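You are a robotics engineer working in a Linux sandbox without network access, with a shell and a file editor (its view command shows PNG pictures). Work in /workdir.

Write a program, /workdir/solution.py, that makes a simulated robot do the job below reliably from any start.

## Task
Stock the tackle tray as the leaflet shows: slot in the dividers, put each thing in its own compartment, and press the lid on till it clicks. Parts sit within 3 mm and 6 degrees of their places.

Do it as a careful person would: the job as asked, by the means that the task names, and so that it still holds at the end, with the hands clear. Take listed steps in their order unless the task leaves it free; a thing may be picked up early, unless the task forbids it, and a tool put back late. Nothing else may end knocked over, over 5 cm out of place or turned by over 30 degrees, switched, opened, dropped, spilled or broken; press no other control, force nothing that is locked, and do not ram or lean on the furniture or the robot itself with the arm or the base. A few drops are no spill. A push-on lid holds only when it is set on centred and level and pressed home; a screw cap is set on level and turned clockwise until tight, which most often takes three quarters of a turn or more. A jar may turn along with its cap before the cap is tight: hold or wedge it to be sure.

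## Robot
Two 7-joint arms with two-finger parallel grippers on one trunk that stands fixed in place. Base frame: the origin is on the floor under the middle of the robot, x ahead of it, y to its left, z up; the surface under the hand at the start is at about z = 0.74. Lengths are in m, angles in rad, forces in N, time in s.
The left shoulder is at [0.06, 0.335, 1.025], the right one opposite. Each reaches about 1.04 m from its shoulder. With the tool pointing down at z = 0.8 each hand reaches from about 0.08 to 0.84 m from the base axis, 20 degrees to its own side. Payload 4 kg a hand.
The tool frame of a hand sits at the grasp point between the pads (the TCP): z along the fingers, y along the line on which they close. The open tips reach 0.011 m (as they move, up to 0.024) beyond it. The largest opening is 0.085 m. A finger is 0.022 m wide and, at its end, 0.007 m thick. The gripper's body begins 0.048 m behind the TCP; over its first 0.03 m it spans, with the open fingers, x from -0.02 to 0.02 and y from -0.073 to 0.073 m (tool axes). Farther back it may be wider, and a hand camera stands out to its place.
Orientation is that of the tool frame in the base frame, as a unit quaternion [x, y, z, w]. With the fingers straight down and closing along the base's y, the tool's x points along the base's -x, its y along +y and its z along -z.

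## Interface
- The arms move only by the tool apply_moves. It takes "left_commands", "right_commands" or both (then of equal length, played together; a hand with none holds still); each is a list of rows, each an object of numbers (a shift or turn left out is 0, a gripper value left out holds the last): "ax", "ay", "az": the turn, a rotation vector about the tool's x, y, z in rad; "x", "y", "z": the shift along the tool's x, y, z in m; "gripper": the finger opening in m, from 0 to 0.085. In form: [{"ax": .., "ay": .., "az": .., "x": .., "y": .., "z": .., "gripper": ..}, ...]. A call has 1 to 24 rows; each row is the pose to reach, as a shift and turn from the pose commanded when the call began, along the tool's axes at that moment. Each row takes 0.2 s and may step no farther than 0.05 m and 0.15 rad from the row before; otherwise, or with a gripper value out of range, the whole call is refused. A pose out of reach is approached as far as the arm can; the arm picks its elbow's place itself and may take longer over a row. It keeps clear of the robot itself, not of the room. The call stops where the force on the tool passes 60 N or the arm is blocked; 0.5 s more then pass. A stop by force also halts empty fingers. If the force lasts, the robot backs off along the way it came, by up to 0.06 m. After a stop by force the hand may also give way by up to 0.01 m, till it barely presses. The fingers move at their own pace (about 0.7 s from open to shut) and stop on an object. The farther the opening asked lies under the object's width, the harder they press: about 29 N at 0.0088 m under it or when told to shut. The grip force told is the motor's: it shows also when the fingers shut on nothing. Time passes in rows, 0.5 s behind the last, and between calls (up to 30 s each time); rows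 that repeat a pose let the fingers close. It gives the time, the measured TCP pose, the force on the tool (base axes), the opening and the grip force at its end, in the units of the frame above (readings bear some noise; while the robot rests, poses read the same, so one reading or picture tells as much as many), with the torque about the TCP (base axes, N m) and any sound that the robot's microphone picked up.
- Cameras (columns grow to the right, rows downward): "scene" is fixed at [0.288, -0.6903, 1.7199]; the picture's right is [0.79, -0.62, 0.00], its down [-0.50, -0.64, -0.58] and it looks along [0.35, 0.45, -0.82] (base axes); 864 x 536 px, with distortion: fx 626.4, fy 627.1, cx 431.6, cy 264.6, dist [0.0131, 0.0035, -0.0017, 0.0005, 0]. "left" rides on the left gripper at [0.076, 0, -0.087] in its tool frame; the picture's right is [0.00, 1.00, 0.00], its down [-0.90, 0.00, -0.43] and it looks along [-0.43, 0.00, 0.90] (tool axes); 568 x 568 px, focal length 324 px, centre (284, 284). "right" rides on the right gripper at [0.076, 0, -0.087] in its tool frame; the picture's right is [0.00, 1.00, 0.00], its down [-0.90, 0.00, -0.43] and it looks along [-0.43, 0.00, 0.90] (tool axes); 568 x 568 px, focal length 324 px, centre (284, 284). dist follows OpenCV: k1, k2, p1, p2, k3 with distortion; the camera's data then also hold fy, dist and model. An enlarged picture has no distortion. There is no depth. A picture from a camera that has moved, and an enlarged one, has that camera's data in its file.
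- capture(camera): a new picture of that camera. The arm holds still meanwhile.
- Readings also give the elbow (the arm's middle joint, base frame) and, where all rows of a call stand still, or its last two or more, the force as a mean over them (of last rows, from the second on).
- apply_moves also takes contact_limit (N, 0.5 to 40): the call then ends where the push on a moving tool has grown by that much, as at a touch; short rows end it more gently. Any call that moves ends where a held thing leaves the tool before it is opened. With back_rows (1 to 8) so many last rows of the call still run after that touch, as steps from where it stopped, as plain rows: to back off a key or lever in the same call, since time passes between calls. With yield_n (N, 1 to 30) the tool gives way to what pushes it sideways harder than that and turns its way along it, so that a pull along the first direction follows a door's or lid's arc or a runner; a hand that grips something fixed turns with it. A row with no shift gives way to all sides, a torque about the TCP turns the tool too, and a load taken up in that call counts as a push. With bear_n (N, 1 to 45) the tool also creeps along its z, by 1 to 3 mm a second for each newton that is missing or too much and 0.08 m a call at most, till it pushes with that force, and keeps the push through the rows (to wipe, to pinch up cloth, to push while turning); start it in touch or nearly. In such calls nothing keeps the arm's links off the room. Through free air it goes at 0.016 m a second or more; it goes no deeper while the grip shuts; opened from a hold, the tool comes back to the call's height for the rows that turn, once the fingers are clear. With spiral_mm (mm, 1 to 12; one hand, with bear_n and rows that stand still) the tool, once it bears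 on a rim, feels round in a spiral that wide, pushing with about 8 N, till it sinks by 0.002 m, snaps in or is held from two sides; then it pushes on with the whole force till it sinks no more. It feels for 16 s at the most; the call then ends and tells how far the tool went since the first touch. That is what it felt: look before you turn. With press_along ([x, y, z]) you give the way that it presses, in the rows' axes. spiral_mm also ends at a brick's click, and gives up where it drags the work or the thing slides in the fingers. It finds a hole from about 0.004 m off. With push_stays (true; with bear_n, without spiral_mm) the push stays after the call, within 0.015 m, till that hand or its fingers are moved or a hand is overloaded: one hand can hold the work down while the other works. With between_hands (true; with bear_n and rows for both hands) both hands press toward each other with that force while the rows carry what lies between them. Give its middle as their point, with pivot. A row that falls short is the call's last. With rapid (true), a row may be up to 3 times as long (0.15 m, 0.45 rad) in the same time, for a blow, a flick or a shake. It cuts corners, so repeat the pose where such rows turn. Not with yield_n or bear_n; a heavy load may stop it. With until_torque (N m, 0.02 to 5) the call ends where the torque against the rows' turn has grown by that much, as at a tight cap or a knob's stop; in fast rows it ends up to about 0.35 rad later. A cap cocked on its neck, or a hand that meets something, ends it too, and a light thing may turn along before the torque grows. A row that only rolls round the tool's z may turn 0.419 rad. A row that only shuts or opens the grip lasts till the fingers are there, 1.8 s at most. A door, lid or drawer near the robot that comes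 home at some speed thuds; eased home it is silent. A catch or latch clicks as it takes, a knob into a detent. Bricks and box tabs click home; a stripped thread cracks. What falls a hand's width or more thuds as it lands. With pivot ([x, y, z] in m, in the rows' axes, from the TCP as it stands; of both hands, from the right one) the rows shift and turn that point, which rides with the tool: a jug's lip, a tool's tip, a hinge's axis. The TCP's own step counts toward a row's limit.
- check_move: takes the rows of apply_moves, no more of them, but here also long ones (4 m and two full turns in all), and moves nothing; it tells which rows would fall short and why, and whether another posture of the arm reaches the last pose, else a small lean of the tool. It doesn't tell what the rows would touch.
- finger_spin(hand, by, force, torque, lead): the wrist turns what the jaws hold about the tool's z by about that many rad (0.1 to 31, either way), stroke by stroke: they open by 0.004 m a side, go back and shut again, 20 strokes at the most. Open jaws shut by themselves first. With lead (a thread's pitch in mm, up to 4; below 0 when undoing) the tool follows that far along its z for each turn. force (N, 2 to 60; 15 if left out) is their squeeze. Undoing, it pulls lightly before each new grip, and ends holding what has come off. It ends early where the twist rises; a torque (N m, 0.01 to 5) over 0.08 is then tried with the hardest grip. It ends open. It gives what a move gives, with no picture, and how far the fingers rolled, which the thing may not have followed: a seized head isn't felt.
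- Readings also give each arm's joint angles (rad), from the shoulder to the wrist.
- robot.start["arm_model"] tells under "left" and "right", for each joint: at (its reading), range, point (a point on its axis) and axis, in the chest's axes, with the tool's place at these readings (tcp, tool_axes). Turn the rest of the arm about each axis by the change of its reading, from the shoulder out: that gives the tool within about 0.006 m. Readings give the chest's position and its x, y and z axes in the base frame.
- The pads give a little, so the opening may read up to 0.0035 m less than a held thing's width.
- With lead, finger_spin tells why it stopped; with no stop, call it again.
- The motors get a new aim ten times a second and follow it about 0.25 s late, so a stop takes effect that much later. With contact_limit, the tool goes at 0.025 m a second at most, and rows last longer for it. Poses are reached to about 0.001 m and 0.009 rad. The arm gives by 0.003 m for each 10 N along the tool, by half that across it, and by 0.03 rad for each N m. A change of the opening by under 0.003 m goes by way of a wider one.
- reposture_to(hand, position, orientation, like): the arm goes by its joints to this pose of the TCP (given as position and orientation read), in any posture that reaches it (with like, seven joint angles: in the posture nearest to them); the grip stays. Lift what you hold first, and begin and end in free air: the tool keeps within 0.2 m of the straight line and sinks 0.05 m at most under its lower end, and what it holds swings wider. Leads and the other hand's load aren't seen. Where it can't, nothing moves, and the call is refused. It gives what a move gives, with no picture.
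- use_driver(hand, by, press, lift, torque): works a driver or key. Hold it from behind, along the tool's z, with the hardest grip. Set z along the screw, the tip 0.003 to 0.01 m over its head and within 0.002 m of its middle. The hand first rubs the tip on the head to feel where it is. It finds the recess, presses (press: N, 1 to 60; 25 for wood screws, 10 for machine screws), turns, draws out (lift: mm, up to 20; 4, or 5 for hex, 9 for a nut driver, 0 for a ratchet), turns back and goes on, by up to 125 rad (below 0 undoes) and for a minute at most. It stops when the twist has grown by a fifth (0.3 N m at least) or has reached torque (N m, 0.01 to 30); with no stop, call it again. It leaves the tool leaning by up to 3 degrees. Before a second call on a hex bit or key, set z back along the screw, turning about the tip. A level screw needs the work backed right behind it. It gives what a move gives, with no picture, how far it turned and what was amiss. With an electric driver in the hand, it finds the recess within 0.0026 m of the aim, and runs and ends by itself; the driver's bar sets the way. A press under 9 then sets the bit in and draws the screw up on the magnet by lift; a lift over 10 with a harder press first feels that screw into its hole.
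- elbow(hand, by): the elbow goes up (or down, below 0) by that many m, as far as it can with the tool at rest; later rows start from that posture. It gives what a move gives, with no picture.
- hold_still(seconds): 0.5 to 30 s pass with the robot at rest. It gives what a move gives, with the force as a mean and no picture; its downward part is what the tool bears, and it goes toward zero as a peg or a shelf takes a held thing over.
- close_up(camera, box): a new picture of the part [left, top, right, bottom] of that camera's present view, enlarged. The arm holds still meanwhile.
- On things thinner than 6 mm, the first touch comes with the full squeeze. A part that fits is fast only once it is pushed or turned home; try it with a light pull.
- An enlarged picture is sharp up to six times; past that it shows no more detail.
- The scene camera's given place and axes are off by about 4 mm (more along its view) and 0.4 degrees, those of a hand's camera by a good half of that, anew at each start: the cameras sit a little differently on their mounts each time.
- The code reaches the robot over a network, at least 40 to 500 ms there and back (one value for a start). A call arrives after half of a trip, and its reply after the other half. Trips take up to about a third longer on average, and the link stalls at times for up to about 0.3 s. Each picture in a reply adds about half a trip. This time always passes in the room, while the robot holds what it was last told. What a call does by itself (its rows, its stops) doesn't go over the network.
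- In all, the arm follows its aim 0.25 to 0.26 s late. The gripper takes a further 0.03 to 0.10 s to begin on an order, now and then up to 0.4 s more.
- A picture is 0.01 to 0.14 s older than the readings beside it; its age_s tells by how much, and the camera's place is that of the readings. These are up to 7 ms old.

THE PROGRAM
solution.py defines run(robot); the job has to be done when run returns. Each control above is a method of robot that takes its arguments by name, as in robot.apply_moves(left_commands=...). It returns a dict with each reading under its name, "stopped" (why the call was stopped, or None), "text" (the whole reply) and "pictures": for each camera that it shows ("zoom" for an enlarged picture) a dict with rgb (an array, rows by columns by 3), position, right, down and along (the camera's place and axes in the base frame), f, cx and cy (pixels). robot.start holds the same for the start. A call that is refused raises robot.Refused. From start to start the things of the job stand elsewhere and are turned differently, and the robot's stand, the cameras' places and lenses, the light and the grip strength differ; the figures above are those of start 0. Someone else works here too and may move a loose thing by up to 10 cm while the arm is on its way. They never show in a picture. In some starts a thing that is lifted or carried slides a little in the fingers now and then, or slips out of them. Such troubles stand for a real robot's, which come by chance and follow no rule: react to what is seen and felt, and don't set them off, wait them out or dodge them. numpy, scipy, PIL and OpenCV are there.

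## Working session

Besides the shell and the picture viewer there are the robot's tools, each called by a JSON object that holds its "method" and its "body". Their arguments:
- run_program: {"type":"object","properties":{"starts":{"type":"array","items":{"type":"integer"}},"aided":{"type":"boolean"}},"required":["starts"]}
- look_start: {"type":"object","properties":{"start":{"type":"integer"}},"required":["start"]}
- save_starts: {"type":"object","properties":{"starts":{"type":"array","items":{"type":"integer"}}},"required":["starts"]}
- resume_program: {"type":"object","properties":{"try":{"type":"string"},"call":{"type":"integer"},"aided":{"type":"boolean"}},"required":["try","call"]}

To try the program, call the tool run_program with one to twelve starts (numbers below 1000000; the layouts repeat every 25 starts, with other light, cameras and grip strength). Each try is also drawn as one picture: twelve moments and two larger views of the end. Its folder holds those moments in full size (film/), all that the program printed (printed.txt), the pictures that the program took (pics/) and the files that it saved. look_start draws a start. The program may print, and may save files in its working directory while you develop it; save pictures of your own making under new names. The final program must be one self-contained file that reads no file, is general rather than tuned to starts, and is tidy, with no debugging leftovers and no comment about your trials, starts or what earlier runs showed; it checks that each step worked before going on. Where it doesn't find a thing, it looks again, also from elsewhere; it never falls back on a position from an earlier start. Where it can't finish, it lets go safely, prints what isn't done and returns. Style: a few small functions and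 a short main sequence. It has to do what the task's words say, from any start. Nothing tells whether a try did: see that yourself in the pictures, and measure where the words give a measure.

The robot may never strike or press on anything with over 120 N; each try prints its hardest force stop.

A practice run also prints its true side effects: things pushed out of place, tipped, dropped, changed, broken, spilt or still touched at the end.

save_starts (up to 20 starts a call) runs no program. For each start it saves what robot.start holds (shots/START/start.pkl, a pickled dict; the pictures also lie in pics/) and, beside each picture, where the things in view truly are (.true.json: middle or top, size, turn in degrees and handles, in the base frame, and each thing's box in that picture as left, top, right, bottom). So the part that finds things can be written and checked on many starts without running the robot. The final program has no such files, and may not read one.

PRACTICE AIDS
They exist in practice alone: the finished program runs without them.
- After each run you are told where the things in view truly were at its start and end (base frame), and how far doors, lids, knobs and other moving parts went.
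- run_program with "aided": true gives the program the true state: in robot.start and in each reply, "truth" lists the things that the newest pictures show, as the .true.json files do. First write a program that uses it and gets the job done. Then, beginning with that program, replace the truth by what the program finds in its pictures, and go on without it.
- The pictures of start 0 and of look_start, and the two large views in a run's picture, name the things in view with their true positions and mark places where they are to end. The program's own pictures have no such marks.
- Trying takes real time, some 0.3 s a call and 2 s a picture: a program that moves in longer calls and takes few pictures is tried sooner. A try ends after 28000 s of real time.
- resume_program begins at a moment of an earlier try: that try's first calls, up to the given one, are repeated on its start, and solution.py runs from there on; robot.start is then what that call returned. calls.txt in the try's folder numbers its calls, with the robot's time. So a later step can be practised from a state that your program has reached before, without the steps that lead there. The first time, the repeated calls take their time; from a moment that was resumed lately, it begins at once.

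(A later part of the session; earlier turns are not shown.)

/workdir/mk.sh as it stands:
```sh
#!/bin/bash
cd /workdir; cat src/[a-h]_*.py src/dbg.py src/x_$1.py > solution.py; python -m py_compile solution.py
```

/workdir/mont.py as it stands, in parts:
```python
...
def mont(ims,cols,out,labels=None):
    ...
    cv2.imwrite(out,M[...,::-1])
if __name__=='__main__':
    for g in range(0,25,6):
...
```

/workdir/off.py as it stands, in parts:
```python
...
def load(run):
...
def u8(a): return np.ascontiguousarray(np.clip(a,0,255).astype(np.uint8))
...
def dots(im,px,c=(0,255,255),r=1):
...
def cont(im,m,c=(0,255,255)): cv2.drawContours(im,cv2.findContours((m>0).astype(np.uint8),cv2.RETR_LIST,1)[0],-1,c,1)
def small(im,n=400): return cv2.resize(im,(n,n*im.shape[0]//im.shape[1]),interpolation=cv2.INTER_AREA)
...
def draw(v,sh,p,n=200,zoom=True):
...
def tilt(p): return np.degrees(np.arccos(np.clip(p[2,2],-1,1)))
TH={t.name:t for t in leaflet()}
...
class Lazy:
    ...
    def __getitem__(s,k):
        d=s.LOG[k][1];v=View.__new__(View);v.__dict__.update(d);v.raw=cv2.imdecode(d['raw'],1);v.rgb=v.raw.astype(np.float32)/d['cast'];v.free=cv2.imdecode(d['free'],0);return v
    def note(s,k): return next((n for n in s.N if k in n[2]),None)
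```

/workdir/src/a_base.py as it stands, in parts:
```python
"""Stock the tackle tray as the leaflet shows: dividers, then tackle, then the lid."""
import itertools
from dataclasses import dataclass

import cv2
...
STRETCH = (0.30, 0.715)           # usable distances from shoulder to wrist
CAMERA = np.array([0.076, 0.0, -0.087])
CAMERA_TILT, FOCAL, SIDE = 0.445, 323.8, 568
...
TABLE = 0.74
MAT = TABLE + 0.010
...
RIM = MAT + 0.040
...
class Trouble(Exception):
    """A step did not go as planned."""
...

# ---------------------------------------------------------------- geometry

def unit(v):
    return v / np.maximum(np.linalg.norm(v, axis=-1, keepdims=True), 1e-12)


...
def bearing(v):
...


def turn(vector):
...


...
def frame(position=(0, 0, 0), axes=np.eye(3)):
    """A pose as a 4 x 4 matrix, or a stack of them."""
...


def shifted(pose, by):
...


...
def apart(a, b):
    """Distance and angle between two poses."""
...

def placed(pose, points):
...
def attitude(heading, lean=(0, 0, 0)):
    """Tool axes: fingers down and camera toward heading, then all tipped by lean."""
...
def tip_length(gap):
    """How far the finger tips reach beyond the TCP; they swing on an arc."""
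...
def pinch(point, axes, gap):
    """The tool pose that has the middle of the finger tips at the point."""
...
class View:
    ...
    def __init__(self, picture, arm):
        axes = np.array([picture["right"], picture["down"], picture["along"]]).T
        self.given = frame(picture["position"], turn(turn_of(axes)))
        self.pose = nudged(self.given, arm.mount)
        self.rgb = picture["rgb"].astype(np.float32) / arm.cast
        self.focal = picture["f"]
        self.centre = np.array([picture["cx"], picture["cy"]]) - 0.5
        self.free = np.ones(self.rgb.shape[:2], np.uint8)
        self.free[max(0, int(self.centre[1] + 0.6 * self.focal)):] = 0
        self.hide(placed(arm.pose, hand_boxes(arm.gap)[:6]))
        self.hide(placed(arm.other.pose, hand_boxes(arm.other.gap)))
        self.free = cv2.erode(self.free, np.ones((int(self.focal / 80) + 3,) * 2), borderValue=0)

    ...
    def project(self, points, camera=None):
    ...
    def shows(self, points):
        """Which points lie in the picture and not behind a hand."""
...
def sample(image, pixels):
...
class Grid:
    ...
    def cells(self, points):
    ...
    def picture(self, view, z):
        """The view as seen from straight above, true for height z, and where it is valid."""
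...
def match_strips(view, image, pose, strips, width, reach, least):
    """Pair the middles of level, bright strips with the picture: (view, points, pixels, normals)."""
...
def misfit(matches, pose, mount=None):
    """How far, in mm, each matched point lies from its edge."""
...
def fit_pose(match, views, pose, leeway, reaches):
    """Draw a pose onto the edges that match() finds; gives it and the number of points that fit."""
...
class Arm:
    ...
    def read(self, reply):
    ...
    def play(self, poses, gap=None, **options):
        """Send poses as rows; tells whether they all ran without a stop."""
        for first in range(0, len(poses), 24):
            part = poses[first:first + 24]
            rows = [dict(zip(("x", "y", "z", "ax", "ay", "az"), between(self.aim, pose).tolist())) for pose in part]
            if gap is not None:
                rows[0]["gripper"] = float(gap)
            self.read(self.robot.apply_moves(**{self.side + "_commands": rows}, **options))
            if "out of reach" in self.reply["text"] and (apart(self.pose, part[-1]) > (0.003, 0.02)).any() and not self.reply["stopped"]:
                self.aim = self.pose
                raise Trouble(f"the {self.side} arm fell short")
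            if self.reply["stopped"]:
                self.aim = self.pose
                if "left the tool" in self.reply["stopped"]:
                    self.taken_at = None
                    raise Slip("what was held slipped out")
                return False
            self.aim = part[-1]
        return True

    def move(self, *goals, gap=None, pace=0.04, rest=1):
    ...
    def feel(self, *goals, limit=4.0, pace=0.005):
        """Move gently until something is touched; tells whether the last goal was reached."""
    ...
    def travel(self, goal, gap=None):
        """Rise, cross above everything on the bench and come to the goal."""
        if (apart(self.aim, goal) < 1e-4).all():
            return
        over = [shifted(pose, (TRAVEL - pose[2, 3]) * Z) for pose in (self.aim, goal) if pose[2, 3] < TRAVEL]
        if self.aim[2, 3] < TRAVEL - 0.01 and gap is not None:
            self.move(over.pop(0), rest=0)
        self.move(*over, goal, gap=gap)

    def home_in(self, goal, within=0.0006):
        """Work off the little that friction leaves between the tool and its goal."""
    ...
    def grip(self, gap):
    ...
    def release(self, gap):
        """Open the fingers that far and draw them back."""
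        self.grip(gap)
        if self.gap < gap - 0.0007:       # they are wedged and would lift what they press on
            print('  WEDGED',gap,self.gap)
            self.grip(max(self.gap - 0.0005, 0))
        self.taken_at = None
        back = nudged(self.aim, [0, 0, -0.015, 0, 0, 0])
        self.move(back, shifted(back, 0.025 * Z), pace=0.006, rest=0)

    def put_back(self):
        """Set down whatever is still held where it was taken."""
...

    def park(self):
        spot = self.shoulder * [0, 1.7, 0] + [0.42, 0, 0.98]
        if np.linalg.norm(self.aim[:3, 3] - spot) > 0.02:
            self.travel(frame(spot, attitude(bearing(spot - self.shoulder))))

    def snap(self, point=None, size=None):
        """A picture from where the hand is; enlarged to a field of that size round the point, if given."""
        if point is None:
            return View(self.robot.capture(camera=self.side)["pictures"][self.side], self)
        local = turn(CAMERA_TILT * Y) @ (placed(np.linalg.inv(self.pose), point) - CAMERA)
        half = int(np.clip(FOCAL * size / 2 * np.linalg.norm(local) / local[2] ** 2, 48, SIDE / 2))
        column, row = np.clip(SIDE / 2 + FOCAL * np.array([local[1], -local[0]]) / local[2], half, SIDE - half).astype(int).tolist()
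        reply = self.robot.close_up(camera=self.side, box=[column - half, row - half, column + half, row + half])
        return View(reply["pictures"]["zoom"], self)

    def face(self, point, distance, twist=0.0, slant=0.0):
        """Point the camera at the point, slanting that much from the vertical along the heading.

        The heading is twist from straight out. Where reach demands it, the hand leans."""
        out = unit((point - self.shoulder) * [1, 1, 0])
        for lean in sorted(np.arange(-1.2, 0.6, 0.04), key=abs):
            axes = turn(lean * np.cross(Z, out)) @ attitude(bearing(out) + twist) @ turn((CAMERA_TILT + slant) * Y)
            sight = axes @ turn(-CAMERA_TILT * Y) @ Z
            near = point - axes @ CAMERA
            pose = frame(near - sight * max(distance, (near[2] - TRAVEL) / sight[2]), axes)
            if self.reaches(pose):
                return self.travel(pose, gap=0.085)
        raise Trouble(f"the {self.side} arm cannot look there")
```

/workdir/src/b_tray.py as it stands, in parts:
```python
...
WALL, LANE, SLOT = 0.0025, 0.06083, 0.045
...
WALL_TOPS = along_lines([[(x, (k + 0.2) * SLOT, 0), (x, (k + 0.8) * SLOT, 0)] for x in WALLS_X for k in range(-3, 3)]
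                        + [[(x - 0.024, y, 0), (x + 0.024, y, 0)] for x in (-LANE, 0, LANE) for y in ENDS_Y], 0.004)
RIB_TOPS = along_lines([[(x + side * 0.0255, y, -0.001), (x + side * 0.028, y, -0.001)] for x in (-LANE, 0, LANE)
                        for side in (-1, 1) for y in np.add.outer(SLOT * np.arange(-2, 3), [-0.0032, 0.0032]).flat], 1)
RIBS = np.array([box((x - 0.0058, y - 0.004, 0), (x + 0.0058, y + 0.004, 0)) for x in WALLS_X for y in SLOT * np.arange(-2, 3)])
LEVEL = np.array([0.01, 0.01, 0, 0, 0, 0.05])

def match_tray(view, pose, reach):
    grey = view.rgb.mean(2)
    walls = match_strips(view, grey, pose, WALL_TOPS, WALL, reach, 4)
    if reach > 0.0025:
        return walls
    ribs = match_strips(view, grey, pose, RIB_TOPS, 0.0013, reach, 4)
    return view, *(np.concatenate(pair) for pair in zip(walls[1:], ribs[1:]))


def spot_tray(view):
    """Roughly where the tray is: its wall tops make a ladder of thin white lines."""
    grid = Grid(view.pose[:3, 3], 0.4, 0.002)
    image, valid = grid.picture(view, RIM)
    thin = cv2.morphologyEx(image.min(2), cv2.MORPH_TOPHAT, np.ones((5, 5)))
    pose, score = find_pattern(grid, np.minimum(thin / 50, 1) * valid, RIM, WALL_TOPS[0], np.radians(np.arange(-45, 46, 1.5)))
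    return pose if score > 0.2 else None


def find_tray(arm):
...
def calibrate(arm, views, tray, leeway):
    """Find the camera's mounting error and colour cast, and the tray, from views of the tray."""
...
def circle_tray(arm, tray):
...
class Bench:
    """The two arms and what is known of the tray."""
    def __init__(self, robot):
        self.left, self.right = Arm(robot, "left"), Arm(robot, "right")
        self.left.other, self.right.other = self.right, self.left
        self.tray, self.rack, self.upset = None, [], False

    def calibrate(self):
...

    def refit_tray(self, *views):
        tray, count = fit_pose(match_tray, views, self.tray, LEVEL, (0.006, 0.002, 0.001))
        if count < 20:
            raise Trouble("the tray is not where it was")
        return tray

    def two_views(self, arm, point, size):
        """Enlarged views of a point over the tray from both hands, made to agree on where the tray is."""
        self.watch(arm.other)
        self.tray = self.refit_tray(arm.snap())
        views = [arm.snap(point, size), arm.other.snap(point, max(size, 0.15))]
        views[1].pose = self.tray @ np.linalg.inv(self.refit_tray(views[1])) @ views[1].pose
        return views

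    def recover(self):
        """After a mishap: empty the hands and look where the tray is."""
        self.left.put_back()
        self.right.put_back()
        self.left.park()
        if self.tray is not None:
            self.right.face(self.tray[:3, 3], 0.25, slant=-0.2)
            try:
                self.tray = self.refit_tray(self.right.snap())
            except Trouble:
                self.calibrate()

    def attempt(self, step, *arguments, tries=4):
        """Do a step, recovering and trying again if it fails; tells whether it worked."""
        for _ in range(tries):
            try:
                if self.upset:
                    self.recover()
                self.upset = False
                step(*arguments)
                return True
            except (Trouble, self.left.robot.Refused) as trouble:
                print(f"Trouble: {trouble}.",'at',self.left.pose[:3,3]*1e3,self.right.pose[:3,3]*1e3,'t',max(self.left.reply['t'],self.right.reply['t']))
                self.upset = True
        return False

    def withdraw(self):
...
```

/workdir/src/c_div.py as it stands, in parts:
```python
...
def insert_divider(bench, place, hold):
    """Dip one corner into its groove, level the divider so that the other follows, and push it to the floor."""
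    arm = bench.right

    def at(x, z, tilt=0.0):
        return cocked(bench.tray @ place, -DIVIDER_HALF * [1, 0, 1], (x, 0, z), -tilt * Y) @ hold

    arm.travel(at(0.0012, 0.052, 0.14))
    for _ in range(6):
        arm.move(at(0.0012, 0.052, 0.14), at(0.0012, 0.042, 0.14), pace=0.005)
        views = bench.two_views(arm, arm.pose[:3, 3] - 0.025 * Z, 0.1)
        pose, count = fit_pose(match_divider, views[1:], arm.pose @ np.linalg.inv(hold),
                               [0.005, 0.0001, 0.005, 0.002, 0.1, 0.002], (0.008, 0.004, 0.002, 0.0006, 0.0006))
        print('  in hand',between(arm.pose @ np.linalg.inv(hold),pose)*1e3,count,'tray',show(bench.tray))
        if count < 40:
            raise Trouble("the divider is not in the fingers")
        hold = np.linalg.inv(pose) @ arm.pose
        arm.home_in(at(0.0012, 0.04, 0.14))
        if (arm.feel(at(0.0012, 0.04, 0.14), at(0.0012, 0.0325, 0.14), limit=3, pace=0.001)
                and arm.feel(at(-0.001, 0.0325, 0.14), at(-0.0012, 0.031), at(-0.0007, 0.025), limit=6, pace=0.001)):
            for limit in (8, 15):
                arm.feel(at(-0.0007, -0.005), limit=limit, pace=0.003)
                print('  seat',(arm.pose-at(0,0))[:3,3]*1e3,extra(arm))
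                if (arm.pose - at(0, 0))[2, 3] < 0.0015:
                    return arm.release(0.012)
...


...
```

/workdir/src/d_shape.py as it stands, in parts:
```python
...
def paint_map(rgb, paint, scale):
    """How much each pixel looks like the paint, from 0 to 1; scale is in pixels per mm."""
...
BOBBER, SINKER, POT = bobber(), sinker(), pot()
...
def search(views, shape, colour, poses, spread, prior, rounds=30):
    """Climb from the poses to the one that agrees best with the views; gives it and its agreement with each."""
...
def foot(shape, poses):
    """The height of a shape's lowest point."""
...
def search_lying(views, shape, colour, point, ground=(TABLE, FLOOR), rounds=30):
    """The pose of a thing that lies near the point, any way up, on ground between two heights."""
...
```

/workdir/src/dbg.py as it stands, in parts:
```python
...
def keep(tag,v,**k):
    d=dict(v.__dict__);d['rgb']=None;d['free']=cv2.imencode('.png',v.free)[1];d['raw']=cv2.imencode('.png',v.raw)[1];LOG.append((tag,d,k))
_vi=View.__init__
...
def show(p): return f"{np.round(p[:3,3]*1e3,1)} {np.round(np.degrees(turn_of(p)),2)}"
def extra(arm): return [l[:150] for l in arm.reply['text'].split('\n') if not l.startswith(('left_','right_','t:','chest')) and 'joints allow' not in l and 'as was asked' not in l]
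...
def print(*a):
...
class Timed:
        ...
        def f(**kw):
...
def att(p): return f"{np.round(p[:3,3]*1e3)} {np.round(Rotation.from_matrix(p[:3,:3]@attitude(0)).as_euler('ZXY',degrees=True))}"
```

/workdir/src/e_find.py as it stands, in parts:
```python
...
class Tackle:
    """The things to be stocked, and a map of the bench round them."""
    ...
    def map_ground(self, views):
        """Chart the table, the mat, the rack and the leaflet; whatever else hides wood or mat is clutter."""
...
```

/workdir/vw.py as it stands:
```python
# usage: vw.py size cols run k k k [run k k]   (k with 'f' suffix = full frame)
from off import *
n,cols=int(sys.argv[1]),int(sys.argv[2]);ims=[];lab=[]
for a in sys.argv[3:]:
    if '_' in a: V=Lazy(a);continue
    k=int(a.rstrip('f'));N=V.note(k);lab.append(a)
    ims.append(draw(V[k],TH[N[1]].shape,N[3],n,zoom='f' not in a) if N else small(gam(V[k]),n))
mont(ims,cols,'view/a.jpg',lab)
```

```bash
cd /workdir; grep -h "tip z" runs/*/printed.txt | cut -c1-80; cat > src/x_prof.py <<'E'
def J(arm): return np.array(arm.reply[arm.side+'_joint angles'])
def _run(robot):
    b=Bench(robot);r=b.right;b.left.park();r.park();j0=J(r);p0=r.aim;print(J(b.left),j0)
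    t=find_tray(r);t=calibrate(r,circle_tray(r,t),t,LEVEL)
    P=lambda d,th=0,g=.034:t@pinch(np.array([0,.0225,-d]),attitude(-np.pi/2+np.radians(th)),g)
    r.travel(P(-.01),gap=.02)
    for d,g,th in ((6,.047,0),(9,.047,0),(12,.046,0),(14,.046,0),(16,.046,0),(17.5,.046,0),(19,.044,0),(20.5,.04,0),(25,.031,15),(25,.031,28),(31,.031,0),(32.5,.031,0),(34,.029,20),(14,.042,20)):
        r.move(P(d/1e3,th),pace=.003,rest=2);r.grip(g);print(d,th,round((RIM-r.pose[2,3]+tip_length(r.gap))*1e3,1),g,r.gap,r.force,att(r.pose));r.grip(.02)
    r.move(P(-.03))
    # bobber button
    c=np.array([.783,.049,.7645]);b.tray=t;r.face(c,.19,1.9,-.35);v=[r.snap(c,.11)];r.face(c,.19,-1.9,-.35);v+=[r.snap(c,.11)]
    p,a=search_lying(v,BOBBER,'red',c,(MAT,MAT));print(show(p))
    A=lambda *a:Rotation.from_euler('ZXY',a,degrees=True).as_matrix()@attitude(0)
    for p in (frame([.424,.119,.86],A(-178,0,46)),frame([.514,.023,.86],A(45,0,-57))):
        r.travel(p);print(J(r))
    for tw in (1.9,-1.9):
      try:
        r.face(np.array([.523,.029,.762]),.19,tw,-.35);print('ok',J(r))
      except Trouble as e:
        try: r.park()
        except Trouble: print('short')
        print(J(r),att(r.pose));g=p0
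        r.read(robot.reposture_to(hand='right',position=g[:3,3].tolist(),orientation=Rotation.from_matrix(g[:3,:3]).as_quat().tolist(),like=[0.3,0.5,0,1.6,0,1.1,0]));r.aim=r.pose;print(J(r),r.reply['t'])
    r.park();l=b.left
    for dz in (0.002,0.001,0,-.001):
        g=pinch(np.array([.78,.209,.779+dz]),attitude(0,[0,-.12,0]),.007)
        l.travel(shifted(g,.02*Z),gap=.02);l.home_in(shifted(g,.02*Z));print(l.feel(g,limit=2,pace=.002));l.grip(0);print(dz,l.gap,(l.pose-g)[:3,3]*1e3,l.force);l.grip(.02)
def run(robot):
  try: _run(Timed(robot))
  except Exception:
    import traceback;print(traceback.format_exc())
E
./mk.sh prof
```

```text
(-0.115, -0.1, 0) 0.0 tip z 750.1 0.0 [-0.3  0.7  0.8] 749.5
(-0.115, -0.1, 0) 0.03 tip z 749.7 0.0299 [-0.1  0.5  0.4] 749.5
(-0.0304, 0.0225, 0) 0.0 tip z 789.8 0.0 [-0.2 -1.4  1. ] 789.8
(0, 0.0225, 0) 0.004 tip z 754.3 0.0037 [ 0.8  0.2 -0.2] 754.3
(0, 0.0225, 0) 0.018 tip z 754.2 0.0179 [-0.1 -0.4  1.3] 754.2
(0, 0.0225, 0) 0.022 tip z 753.8 0.0221 [ 0.2 -0.3  1.1] 753.8
(0, 0.0225, 0) 0.027 tip z 753.7 0.0266 [-0.1  0.5  1.4] 753.7
(0, 0.0225, 0) 0.03 tip z 756.9 0.029 [-0.1 -0.1 -0.1] 756.9
(0, 0.0225, 0) 0.034 tip z 782.9 0.0341 [ 0.3 -0.5  1. ] 782.9
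(0, 0.0225, 0) 0.04 tip z 782.6 0.0398 [0.8 0.2 1.5] 782.6
```

{"method": "run_program", "body": {"starts": [44], "aided": true}}

```text
start 44: the program ran to its end; ended at 200 s after 98 calls; force stops 0; side effects: bobber is still touched; picture: runs/018_start44/film.png
truly, at the start (base frame, m): divider middle [0.52, -0.054, 0.767], turned 0.0 degrees; divider middle [0.52, -0.09, 0.767], turned 0.0 degrees; divider middle [0.52, -0.126, 0.767], turned 0.0 degrees; divider middle [0.52, -0.162, 0.767], turned 0.0 degrees; divider middle [0.52, -0.198, 0.767], turned 0.0 degrees; divider middle [0.52, -0.234, 0.767], turned 0.0 degrees; divider middle [0.52, -0.27, 0.767], turned 0.0 degrees; divider middle [0.52, -0.306, 0.767], turned 0.0 degrees; blue minnow lure middle [0.697, 0.016, 0.758], turned 31.0 degrees; pink minnow lure middle [0.848, 0.157, 0.748], turned -60.0 degrees; red crankbait middle [0.584, 0.076, 0.759], turned -6.0 degrees; yellow crankbait middle [0.556, 0.252, 0.749], turned 102.0 degrees; green crankbait middle [0.672, 0.258, 0.749], turned -22.0 degrees; round bobber middle [0.783, 0.049, 0.766], turned 170.0 degrees; round bobber middle [0.78, 0.209, 0.766], turned 28.0 degrees; bell sinker middle [0.432, 0.12, 0.749], turned 120.0 degrees
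truly, at the end (base frame, m): divider middle [0.52, -0.054, 0.767], turned 0.0 degrees; divider middle [0.52, -0.09, 0.767], turned 0.0 degrees; divider middle [0.52, -0.126, 0.767], turned 0.0 degrees; divider middle [0.52, -0.162, 0.767], turned 0.0 degrees; divider middle [0.52, -0.198, 0.767], turned 0.0 degrees; divider middle [0.52, -0.234, 0.767], turned 0.0 degrees; divider middle [0.52, -0.27, 0.767], turned 0.0 degrees; divider middle [0.52, -0.306, 0.767], turned 0.0 degrees; blue minnow lure middle [0.697, 0.016, 0.758], turned 31.0 degrees; pink minnow lure middle [0.848, 0.157, 0.748], turned -60.0 degrees; red crankbait middle [0.584, 0.076, 0.759], turned -6.0 degrees; yellow crankbait middle [0.556, 0.252, 0.749], turned 102.0 degrees; green crankbait middle [0.672, 0.258, 0.749], turned -22.0 degrees; round bobber middle [0.783, 0.049, 0.766], turned 170.0 degrees; round bobber middle [0.777, 0.199, 0.766], turned 23.0 degrees; bell sinker middle [0.432, 0.12, 0.749], turned 120.0 degrees
```

```bash
cd /workdir; cat runs/018_start44/out.txt | cut -c1-200
```

```text
[-0.39  0.36  0.28  1.65 -0.11  1.15  0.12] [-0.73  0.36 -0.2   1.64  0.07  1.15 -0.06]
  calibrated 671 0.06663023836821025 [ 690.2 -180.4  790. ] [0.  0.  0.1] wall 74 cpu 1 apply 9/61 captu 1/2 close 4/10
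6 0 3.8 0.047 0.0466 [ 0.5 -0.1 -0.3] [ 690. -158.  808.] [-90.   0.   0.]
9 0 6.1 0.047 0.048 [ 0.  -0.2  1.5] [ 690. -158.  805.] [-90.   0.   0.]
12 0 7.9 0.046 0.0486 [0.8 0.6 3.5] [ 691. -158.  803.] [-90.   0.   0.]
14 0 12.4 0.046 0.0479 [-0.2  0.5 -1.2] [ 690. -157.  799.] [-90.   0.   0.]
16 0 13.4 0.046 0.047 [-0.1  0.   0.2] [ 690. -157.  798.] [-90.   0.   0.]
17.5 0 14.7 0.046 0.0471 [ 0.6  0.1 -0.9] [ 691. -157.  797.] [-90.   0.   0.]
19 0 17.8 0.044 0.0453 [-0.4  0.5 -0.3] [ 690. -158.  794.] [-90.   0.   0.]
20.5 0 19.3 0.04 0.0398 [-0.3  1.4 -0.2] [ 690. -157.  793.] [-90.   0.   0.]
25 15 25.1 0.031 0.029 [ 0.6 -0.8 -0.4] [ 690. -157.  788.] [-75.   0.   0.]
25 28 25.1 0.031 0.0309 [-1.8 -0.5  0.1] [ 690. -157.  788.] [-62.  -0.   0.]
31 0 31.7 0.031 0.0296 [ 0.2 -0.9  0.7] [ 690. -158.  782.] [-90.   0.   0.]
32.5 0 32.8 0.031 0.0292 [-0.6  0.3  1. ] [ 690. -158.  781.] [-90.   0.   0.]
34 20 34.3 0.029 0.028 [ 0.  -0.5  0.6] [ 690. -158.  779.] [-70.   0.   0.]
14 20 13.4 0.042 0.0433 [-0.2 -0.6 -1.8] [ 691. -158.  798.] [-70.   0.   0.]
[782.9  48.7 764.1] [-1.16  1.19 -6.92]
[ 1.13  0.76 -0.2   1.79  1.39  0.89  0.82]
[-0.07  1.   -0.91  2.27  2.86  0.89 -2.23]
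ok [ 0.81  0.85  0.39  1.2   2.73 -1.2  -0.94]
[ 0.24  0.96  1.76  1.66  2.21 -1.68 -2.21] [ 422. -570.  981.] [-33.   0.   0.]
[-0.24  0.37  0.48  1.66 -0.18  1.16  0.19] 158.2
True
0.002 0.0001 [0.02 1.6  0.4 ] [-1.   0.2  1.1]
True
0.001 0.0002 [-0.28  0.    1.1 ] [-0.5 -0.7  3.1]
True
0 0.0006 [0.32 2.   0.2 ] [ 0.  -0.3  0.2]
False
-0.001 0.0 [-0.18 -0.3   4.2 ] [ 0.1 -0.4  2.8]
```

```bash
cd /workdir
cat > t8.py <<'E'
from off import *
import re
def stats(v,p):
    m=match_tray(v,p,0.001);ok=abs(misfit([m],p))<.6;P=m[1][ok]
    rib=P[:,2]<-.0005;end=(abs(P[:,1])>.135)&~rib
    return int((~rib&~end).sum()),int(end.sum()),int(rib.sum()),int(v.shows(placed(p,RIB_TOPS[0])).sum())
for run,t0,ks in (('016_start35',(.636,-.131),[10,11,12,13,15,16,17,18,19,50,51,52,53,54,55,56,57,68,69,70,71,72]),('016_start47',(.636,-.231),list(range(52,66))+list(range(70,78))),('016_start52',(.736,-.231),list(range(36,42))+list(range(54,60))+[67])):
    V=Lazy(run);t=frame([*t0,RIM])
    for k in ks:
        v=V[k]
        p,c=fit_pose(match_tray,[v],t,LEVEL,(.006,.002,.001))
        if c<20: continue
        if v.focal<400: t=p
        bad=np.array([stats(v,fit_pose(match_tray,[v],shifted(p,d*Y),LEVEL,(.006,.002,.001))[0]) for d in (-.017,-.012,.012,.022)]).max(0)
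        near=[fit_pose(match_tray,[v],shifted(p,d*Y),LEVEL,(.006,.002,.001))[0] for d in (-.0055,.003,.0055)]
        s=spot_tray(v) if v.focal<400 else None
        print(k,v.side[0],int(v.focal),stats(v,p),'bad',bad[1:3],[(round((q-p)[1,3]*1e3),*stats(v,q)[1:3]) for q in near if abs((q-p)[1,3])>.001],None if s is None else np.round((s-p)[:2,3]*1e3))
E
python t8.py
```

```text
11 r 323 (73, 30, 59, 62) bad [0 0] [] [1. 0.]
12 r 760 (22, 13, 20, 20) bad [0 0] [] None
13 l 1414 (46, 34, 44, 44) bad [34 44] [] None
15 r 323 (81, 17, 54, 57) bad [0 0] [] [-61.  -1.]
17 r 323 (94, 29, 81, 82) bad [0 0] [] [ 1. -1.]
18 r 760 (25, 0, 32, 32) bad [0 0] [(-6, 0, 16), (3, 0, 4), (6, 0, 16)] None
19 l 1558 (54, 13, 48, 49) bad [13 48] [] None
50 r 323 (85, 28, 89, 90) bad [0 0] [] [60.  0.]
51 r 323 (83, 17, 60, 61) bad [0 0] [] [-61.   1.]
52 r 323 (30, 16, 24, 24) bad [0 0] [(-6, 0, 12), (7, 0, 12)] None
54 r 323 (70, 30, 60, 60) bad [0 0] [] [0. 0.]
55 r 760 (21, 13, 20, 20) bad [0 0] [] None
56 l 1916 (38, 8, 36, 36) bad [ 8 36] [] None
57 r 323 (62, 27, 61, 63) bad [0 0] [] [1. 0.]
68 r 323 (57, 0, 49, 51) bad [0 0] [(-6, 0, 24), (3, 0, 7), (6, 0, 25)] None
69 r 459 (27, 0, 23, 23) bad [0 0] [(-6, 0, 9), (3, 0, 5), (6, 0, 14)] None
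70 l 1768 (47, 11, 40, 40) bad [11 40] [] None
71 r 1121 (26, 0, 24, 24) bad [0 0] [(-6, 0, 12), (3, 0, 8), (6, 0, 12)] None
72 r 1108 (27, 0, 24, 24) bad [0 0] [(-6, 0, 12), (3, 0, 8), (6, 0, 12)] None
52 l 1839 (40, 22, 42, 54) bad [22 42] [] None
53 r 323 (83, 27, 80, 84) bad [0 0] [] [62. -0.]
54 r 323 (77, 23, 55, 57) bad [0 1] [] [-61.   1.]
56 r 323 (70, 30, 59, 63) bad [0 1] [] [-0.  1.]
57 r 760 (23, 13, 20, 20) bad [0 0] [] None
58 l 1916 (37, 8, 36, 36) bad [ 8 36] [] None
59 r 323 (63, 28, 64, 64) bad [0 0] [] [ 1. -1.]
60 l 323 (84, 28, 48, 64) bad [3 0] [] [-62.   0.]
62 l 323 (34, 36, 17, 20) bad [1 0] [(-7, 0, 9), (6, 0, 10)] [ 0. -1.]
63 l 323 (108, 36, 85, 86) bad [0 0] [] [-1. -1.]
70 r 1021 (33, 0, 24, 24) bad [0 0] [(-6, 0, 12), (3, 0, 7), (6, 0, 12)] None
71 r 1021 (32, 0, 24, 24) bad [0 0] [(-6, 0, 12), (3, 0, 7), (6, 0, 12)] None
72 r 1010 (32, 0, 24, 24) bad [0 0] [(-6, 0, 12), (3, 0, 9), (6, 0, 12)] None
73 r 999 (33, 0, 24, 24) bad [0 0] [(-6, 0, 12), (3, 0, 7), (6, 0, 12)] None
77 r 323 (63, 10, 58, 58) bad [2 0] [] None
36 r 323 (83, 31, 56, 60) bad [0 1] [] [-124.   -4.]
38 r 323 (67, 30, 40, 40) bad [0 0] [] [62. -1.]
39 r 760 (18, 0, 16, 17) bad [0 0] [(-6, 0, 8), (4, 0, 1), (6, 0, 8)] None
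40 l 1703 (57, 8, 38, 46) bad [ 8 38] [] None
41 r 323 (60, 12, 44, 50) bad [0 1] [] [62. -1.]
54 r 323 (68, 29, 49, 60) bad [0 3] [] [-62.  -1.]
56 r 323 (69, 30, 57, 60) bad [0 0] [] [1. 0.]
57 r 760 (22, 13, 20, 20) bad [0 0] [] None
58 l 1916 (38, 8, 35, 36) bad [ 8 35] [] None
59 r 323 (64, 28, 63, 64) bad [0 0] [] [1. 1.]
67 r 323 (146, 59, 116, 116) bad [0 5] [] [ 1. -0.]
```

```bash
cd /workdir; grep -E "leaflet" runs/016_start47/out.txt; grep -A3 "blue minnow 1 " runs/016_start47/out.txt | cut -c1-160;  grep -E "leaflet" runs/016_start44/out.txt;  cat t6.py | head -30; python vw.py 380 3 016_start47 62f 63f 133f 016_start44 71f 80f 016_start33 150f
```

```text
  leaflet 0.16200000000000003 0.246 [60, 61, 62, 63]
blue minnow 1 t 773 wall 1538 cpu 53 apply 326/1261 captu 44/85 close 71/122
  inspect left [115, 116] [790.6  12.1 754.3] [139.8   30.06  -1.59] tilt 143 moved [0.85 0.26 2.37] [0.7  0.99 0.69 1.02]
  plan [] spot [ 0.5  -0.02  0.75]
blue minnow 2 t 785 wall 1557 cpu 54 apply 330/1276 captu 44/85 close 73/125
  leaflet 0.17000000000000004 0.23399999999999996 [61, 62, 63, 64]
  leaflet 0.17000000000000004 0.23399999999999996 [71]
  leaflet 0.17000000000000004 0.21399999999999994 [72, 73, 74, 75, 76, 77, 78, 79]
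from off import *
ims=[]
def note(*a):pass
def att(p): return f"{np.round(p[:3,3]*1e3)} {np.round(Rotation.from_matrix(p[:3,:3]@attitude(0)).as_euler('ZXY',degrees=True))}"
class R: pass
for r in (36,):
    V,M=load(f'runs/009_start{r}')
    robot=R();robot.start=pickle.load(open(f'shots/{r%25}/start.pkl','rb'))
    b=Bench(robot);b.tray=M['tray'];T=Tackle(b);views=[V[k] for k in M['survey']]
    t0=time.time();T.map_ground(views);where = morph(T.mat, cv2.MORPH_DILATE, 100) | morph(T.wood, cv2.MORPH_DILATE, 50);print(time.time()-t0);T.grid.fill(where, placed(b.tray, 1.15 * TRAY_RIM), 0);T.assign(views,[where>0],.4);print(time.time()-t0)
    for th in T.things:
        t0=time.time();print(th.name,round(tilt(th.pose)));m=plan(T,th)
        if m: print('  move',m.arm.side,round(m.cost,1),m.gap,'pick',att(m.pick),'put',att(m.put),round(time.time()-t0,1))
    rel=Relief(T,T.things[0]);im=cv2.applyColorMap(u8((rel.roomy-.735)*4000),cv2.COLORMAP_TURBO)[...,::-1].copy();cont(im,where);dots(im,T.grid.cells(rel.free_spot())[None,::-1],(255,255,255),8);ims.append(small(im[::-1,::-1],700))
mont(ims,2,'view/a.jpg')
```

View /workdir/view/a.jpg

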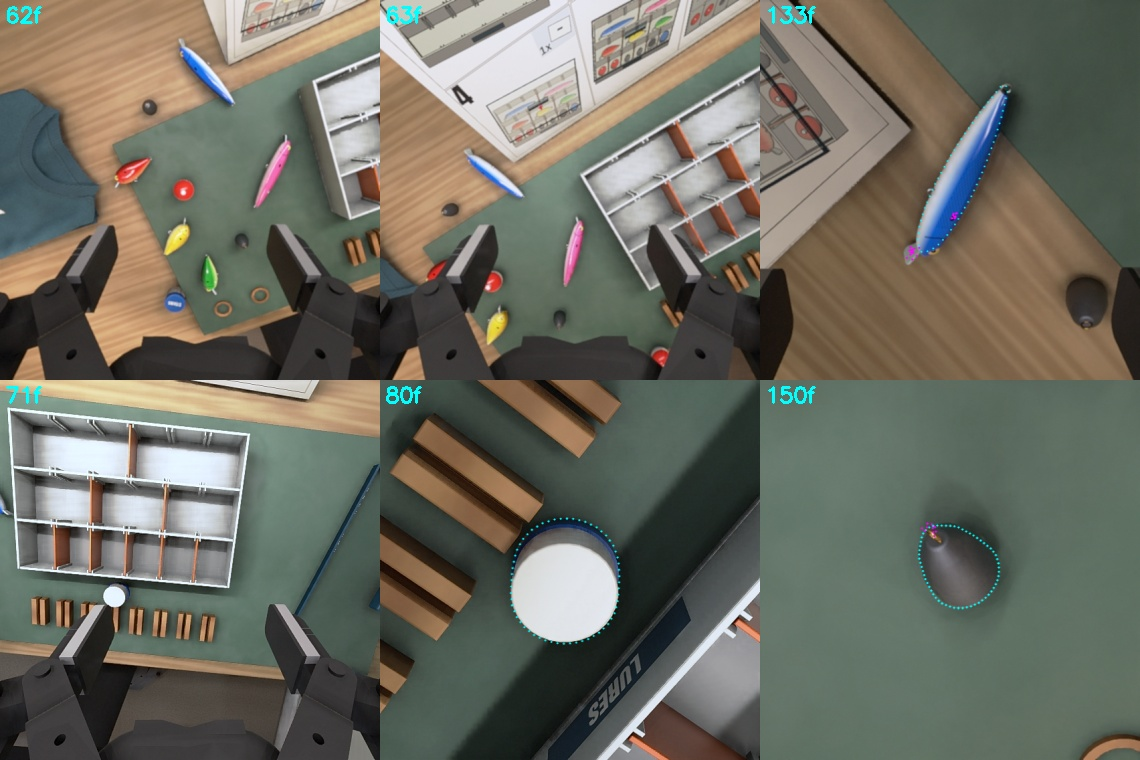

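```bash
cd /workdir; cat > t9.py <<'E'
from off import *
ims=[];lab=[];C=[]
for run in sorted(glob.glob('runs/016*')):
    V=Lazy(run)
    for tag,name,ks,p in V.N:
        if tag=='inspect' and ('sinker' in name or 'shot' in name):
            vs=[V[k] for k in ks]
            if any(np.linalg.norm(c[3][:3,3]-p[:3,3])<.012 and c[0]==run[-2:] for c in C): continue
            for v in vs: v.raw=None
            C.append((run[-2:],name,vs,p))
            v=vs[0];l=np.log(v.rgb+6);ch=lambda l:complex(np.round(l[0]-l[1],2),np.round(l[2]-l[1],2))
            me=np.median(sample(l,v.project(placed(p,TH[name].shape.hull*.5))),axis=0);bg=np.median(l,axis=(0,1))
            print(len(C)-1,run[-2:],name[-6:],ks[0],np.round(p[:3,3]*1e3),round(tilt(p)),f'{ch(me):.2f} {ch(bg):.2f} {me.max()-bg.max():.2f}')
pickle.dump(C,open('/tmp/lead.pkl','wb'))
for c in C:
    if c[0]=='33' and 'sinker' in c[1]:
        v=c[2][0];ims+=[draw(v,SINKER,c[3],150,False),small(u8(255*paint_map(v.rgb,'lead',5)[...,None].repeat(3,2)),150)]
mont(ims,8,'view/a.jpg')
E
python t9.py
```

```text
0 28 ot pot 77 [678.  58. 762.] 1 -0.01+0.06j -0.23-0.14j 1.09
1 28 ot pot 83 [ 573. -198.  765.] 1 0.03+0.01j -0.02-0.09j -0.76
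2 28 sinker 85 [663. 163. 761.] 2 -0.06+0.05j -0.21-0.12j -0.75
3 28 sinker 91 [ 573. -108.  765.] 0 -0.03+0.07j 0.06-0.08j -0.19
4 28 sinker 167 [482. 315. 751.] 1 0.08-0.08j 0.24-0.32j -1.08
5 28 sinker 173 [ 567. -154.  765.] 0 -0.05+0.06j 0.04-0.07j 0.11
6 33 ot pot 81 [515.  36. 761.] 2 0.04+0.05j -0.19-0.17j -0.72
7 33 ot pot 87 [ 627. -201.  764.] 0 0.04+0.06j 0.05+0.03j -0.51
8 33 sinker 140 [707. 253. 762.] 4 0.10-0.10j -0.17-0.17j -0.25
9 33 sinker 144 [665. 128. 761.] 0 -0.21-0.17j -0.21-0.17j -0.05
10 33 sinker 147 [732. 232. 760.] 106 0.04+0.05j -0.19-0.16j -0.20
11 33 sinker 150 [577. 102. 764.] 55 0.05+0.03j -0.21-0.17j -0.22
12 33 sinker 154 [ 595. -109.  765.] 1 0.01+0.04j 0.01-0.10j -0.14
13 35 sinker 62 [390. -99. 750.] 107 -0.03+0.08j 0.11-0.13j -0.18
14 35 sinker 65 [510.  73. 761.] 1 -0.04-0.01j -0.24-0.14j -0.79
15 35 sinker 71 [ 574. -153.  765.] 0 -0.03+0.04j 0.05-0.06j -0.21
16 35 sinker 81 [621. 101. 761.] 1 -0.05+0.08j -0.22-0.14j -0.53
17 35 sinker 87 [ 572. -108.  765.] 0 -0.02+0.07j 0.08-0.06j -0.09
18 35 ot pot 116 [809. 143. 750.] 0 0.02+0.03j 0.24-0.33j -0.04
19 35 ot pot 122 [ 572. -198.  764.] 1 0.02+0.03j -0.00-0.04j -0.37
20 41 ot pot 61 [ 445. -285.  756.] 22 0.02-0.01j -0.19-0.16j -1.18
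21 41 ot pot 67 [ 633. -347.  765.] 0 0.01+0.07j 0.04-0.05j -0.71
22 41 sinker 100 [444.  35. 751.] 2 0.02-0.02j 0.00-0.31j -0.17
23 44 ot pot 120 [463.  53. 762.] 2 0.02+0.04j -0.20-0.16j -0.77
24 44 ot pot 126 [ 627. -254.  765.] 1 0.02+0.06j 0.02-0.05j -0.69
25 44 sinker 136 [433. 119. 750.] 114 -0.07+0.15j 0.09-0.25j 0.20
26 47 ot pot 64 [ 397. -185.  757.] 25 0.08-0.05j 0.15-0.24j -0.78
27 47 ot pot 70 [ 578. -301.  765.] 0 -0.01+0.06j -0.00-0.10j -0.73
28 47 sinker 90 [554.  50. 761.] 0 0.02-0.06j -0.18-0.18j -0.57
29 47 sinker 96 [ 572. -253.  765.] 0 -0.04+0.06j 0.04-0.04j -0.01
30 47 sinker 190 [785.  99. 751.] 1 0.11-0.08j 0.27-0.29j -1.03
31 47 sinker 196 [ 573. -212.  765.] 0 0.12+0.02j 0.22-0.10j -0.32
32 51 sinker 61 [535.   4. 761.] 1 -0.02+0.06j -0.22-0.17j -0.47
33 51 sinker 67 [ 675. -200.  765.] 0 -0.02+0.08j 0.06-0.05j -0.22
```

View /workdir/view/a.jpg

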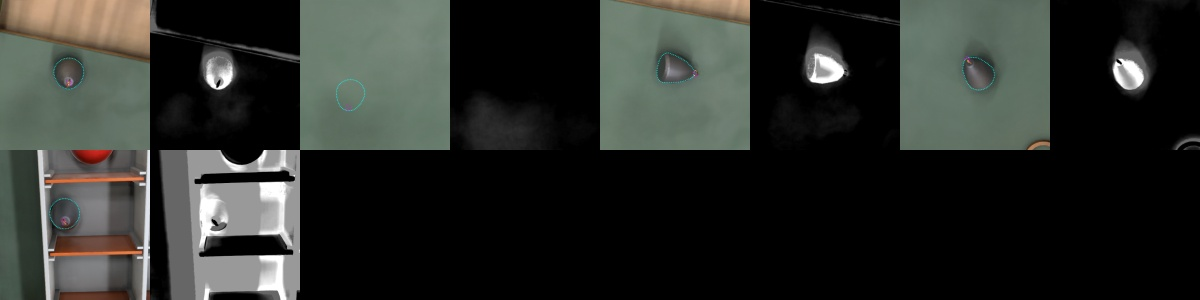

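```bash
cd /workdir; cat > t10.py <<'E'
from off import *
C=pickle.load(open('/tmp/lead.pkl','rb'));ims=[]
for i in (11,10,25):
    r,name,vs,p=C[i];g=(MAT,MAT) if i!=25 else (TABLE,TABLE)
    for rep in range(3):
        q,a=search_lying(vs,SINKER,'lead',p[:3,3],g);print(i,np.round(q[:3,3]*1e3,1),round(tilt(q)),q[:3,2],a.ravel(),foot(SINKER,q))
    ims+=[draw(v,SINKER,q,200) for v in vs]
mont(ims,6,'view/a.jpg')
E
python t10.py
```

```text
11 [577.4 102.2 764. ] 55 [ 0.63 -0.52  0.58] [1.04 0.76 1.17 0.79] 0.750942394310955
11 [577.5 102.2 764. ] 55 [ 0.62 -0.53  0.58] [1.03 0.75 1.18 0.78] 0.7508961328420939
11 [577.4 102.2 764. ] 55 [ 0.62 -0.53  0.58] [1.03 0.76 1.17 0.78] 0.7508860224337439
10 [731.9 231.6 759.8] 106 [ 0.95 -0.13 -0.28] [1.13 0.74 1.14 0.61] 0.7509526489551548
10 [731.9 231.6 759.9] 106 [ 0.95 -0.13 -0.27] [1.14 0.73 1.14 0.62] 0.7510276040079333
10 [732.2 231.5 760.1] 110 [ 0.93 -0.1  -0.34] [1.14 0.72 1.13 0.63] 0.7509815820253524
25 [433.7 119.5 750.3] 113 [-0.92 -0.03 -0.39] [0.48 0.92 0.16 0.83] 0.7409409944565257
25 [433.5 119.4 750.3] 112 [-0.93 -0.04 -0.38] [0.47 0.91 0.21 0.83] 0.7409815004698094
25 [433.6 119.5 750.2] 114 [-0.91 -0.04 -0.4 ] [0.47 0.93 0.17 0.84] 0.7408061284479551
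```

View /workdir/view/a.jpg

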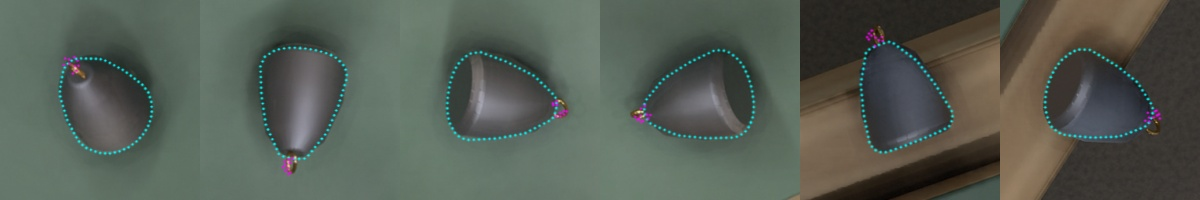

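```bash
cd /workdir; mkdir -p bak/016; cp src/*.py bak/016/; cat > ed.py <<'E'
def edit(path,*pairs):
    s=open(path).read()
    for a,b in zip(pairs[::2],pairs[1::2]):
        if isinstance(a,tuple):
            assert s.count(a[0])==1,(path,a[0],s.count(a[0]))
            i=s.index(a[0]);j=s.index(a[1],i+1) if a[1] else len(s);s=s[:i]+b+s[j:]
        else:
            assert s.count(a)==1,(path,a,s.count(a));s=s.replace(a,b)
    open(path,'w').write(s)
E
python - <<'E'
from ed import edit
edit('src/a_base.py',
'import itertools\n','import itertools\nfrom contextlib import suppress\n',
'CAMERA = np','POSTURE = [-0.58, 0.36, 0.0, 1.65, 0.0, 1.15, 0.0]      # joint angles of a parked arm\nCAMERA = np',
'''        if (apart(self.aim, goal) < 1e-4).all():
            return
''','''        if (apart(self.aim, goal) < 1e-4).all():
            return
''',
('''        if self.gap < gap - 0.0007:''','''        self.taken_at = None
        back'''),'''        print('  released',gap,self.gap)
''',
('''    def park(self):''','    def snap('),'''    def flipped(self):
        """Whether the wrist has gone over into its other posture, in which it cannot roll freely."""
        angles = self.reply[self.side + "_joint angles"]
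        return abs(angles[4]) > 1.9 or angles[5] < 0

    def park(self):
        spot = self.shoulder * [0, 1.7, 0] + [0.42, 0, 0.98]
        axes = attitude(bearing(spot - self.shoulder))
        with suppress(Short):
            self.travel(frame(spot, axes))
        if self.flipped() or apart(self.pose, frame(spot, axes))[1] > 0.05:
            print('  REPOSTURE',self.side,self.reply[self.side + "_joint angles"])
            self.read(self.robot.reposture_to(hand=self.side, position=spot.tolist(), like=POSTURE,
                                              orientation=Rotation.from_matrix(axes).as_quat().tolist()))
            self.aim = self.pose

''',
'''        out = unit((point - self.shoulder) * [1, 1, 0])
''','''        if self.flipped():
            self.park()
        out = unit((point - self.shoulder) * [1, 1, 0])
''',
'raise Trouble(f"the {self.side} arm fell short")','print(\'  short\',extra(self),self.reply[self.side + "_joint angles"])\n                raise Short(f"the {self.side} arm fell short")',
'''

# ---------------------------------------------------------------- geometry''','''

class Short(Trouble):
    """An arm could not reach the pose asked of it."""


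# ---------------------------------------------------------------- geometry''')
edit('src/b_tray.py',
('    def refit_tray(','    def two_views'),'''    def refit_tray(self, *views):
        """The tray's pose near the known one. Its ribs show whether it is right along the lanes, too."""
        fits = []
        for shift in sorted(0.003 * np.arange(-3, 4), key=abs):
            tray, _ = fit_pose(match_tray, views, self.tray @ frame(shift * Y), LEVEL, (0.006, 0.002, 0.001))
            ribs = misfit([match_ribs(view, tray, 0.001) for view in views], tray)
            share = (abs(ribs) < 0.6).sum() / max(8, sum(view.shows(placed(tray, RIB_TOPS[0])).sum() for view in views))
            if share > 0.75:
                return tray
            fits.append((share, tray))
        share, tray = max(fits, key=lambda fit: fit[0])
        print('  RIBS',[v.n for v in views],[round(float(f[0]),2) for f in fits])
        if share < 0.62:
            raise Trouble("the tray is not where it was")
        return tray

''',
('''    grey = view.rgb.mean(2)
    walls''','''

def spot_tray'''),'''    walls = match_strips(view, view.grey, pose, WALL_TOPS, WALL, reach, 4)
    if reach > 0.0025:
        return walls
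    return view, *(np.concatenate(pair) for pair in zip(walls[1:], match_ribs(view, pose, reach)[1:]))
''',
'def match_tray(','''def match_ribs(view, pose, reach):
    return match_strips(view, view.grey, pose, RIB_TOPS, 0.0013, reach, 4)


def match_tray(''',
('''        self.left.put_back()
        self.right.put_back()''','    def attempt'),'''        self.withdraw()
        if self.tray is not None:
            self.tray = find_tray(self.right)
            self.right.face(self.tray[:3, 3], 0.25, slant=-0.2)
            self.tray = self.refit_tray(self.right.snap())

''',
'self.tray, self.rack, self.upset = None, [], False','self.tray, self.rack, self.upset, self.mishaps = None, [], False, 0',
'                self.upset = True\n','                self.upset, self.mishaps = True, self.mishaps + 1\n')
edit('src/a_base.py','        self.focal = picture["f"]\n','        self.grey = self.rgb.mean(2)\n        self.focal = picture["f"]\n')
edit('src/dbg.py',"d['rgb']=None;","d['rgb']=d['grey']=None;")
edit('off.py',"v.free=cv2.imdecode(d['free'],0);return v","v.free=cv2.imdecode(d['free'],0);v.grey=v.rgb.mean(2);return v")
edit('src/c_div.py','[2, 3] < 0.0015:','[2, 3] < 0.0015 + limit / 15000:')
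E
cat > t11.py <<'E'
from off import *
import re
class R: pass
def bench_of(run):
    s=int(run.split('start')[1]);robot=R();robot.start=pickle.load(open(f'shots/{s%25}/start.pkl','rb'));b=Bench(robot)
    txt=open(f'runs/{run}/out.txt').read();head=txt[:txt.index('  leaflet')]
    P=lambda a,c:frame(np.array(a.split(),float)/1e3,turn(np.radians(np.array(c.split(),float))))
    b.tray=P(*re.findall(r'tray \[(.*?)\] \[(.*?)\]',head)[-1]);b.t0=P(*re.findall(r'calibrated.*?\[(.*?)\] \[(.*?)\]',head)[0])
    b.rack=[P(*m) for m in re.findall(r'took \[(.*?)\] \[(.*?)\]',head)]
    V=Lazy(run);return b,[V[k] for k in eval(re.search(r'leaflet .*?(\[.*\])',txt)[1])],V
if __name__=='__main__':
  ims=[]
  for run in sorted(glob.glob('runs/016*')):
    b,views,V=bench_of(run[5:]);T=Tackle(b);T.map_ground(views)
    im=u8(np.dstack([T.wood*200,T.mat*200,T.clutter*255]));dots(im,T.grid.cells(placed(b.t0,[(.17,.2,0),(.17,0,0),(.26,.2,0)]))[:,::-1],(255,255,255),6);cont(im,T.ground>.78,(255,255,0));ims.append(small(im[400:,380:860][::-1,::-1],300))
  mont(ims,4,'view/a.jpg')
E
python t11.py
```

```text
  leaflet 0.16900000000000004 0.286 [58, 59, 60, 61]
  leaflet 0.19500000000000006 0.25899999999999995 [69, 70, 71, 72]
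  leaflet 0.19300000000000006 0.22700000000000004 [58, 59, 60, 61]
  leaflet 0.17100000000000004 0.202 [57, 58, 59, 60]
  leaflet 0.17100000000000004 0.23299999999999998 [61, 62, 63, 64]
  leaflet 0.16100000000000003 0.24800000000000003 [60, 61, 62, 63]
  leaflet 0.17300000000000004 0.21400000000000002 [57, 58, 59, 60]
  leaflet 0.15200000000000002 0.24000000000000002 [60, 61, 62, 63]
```

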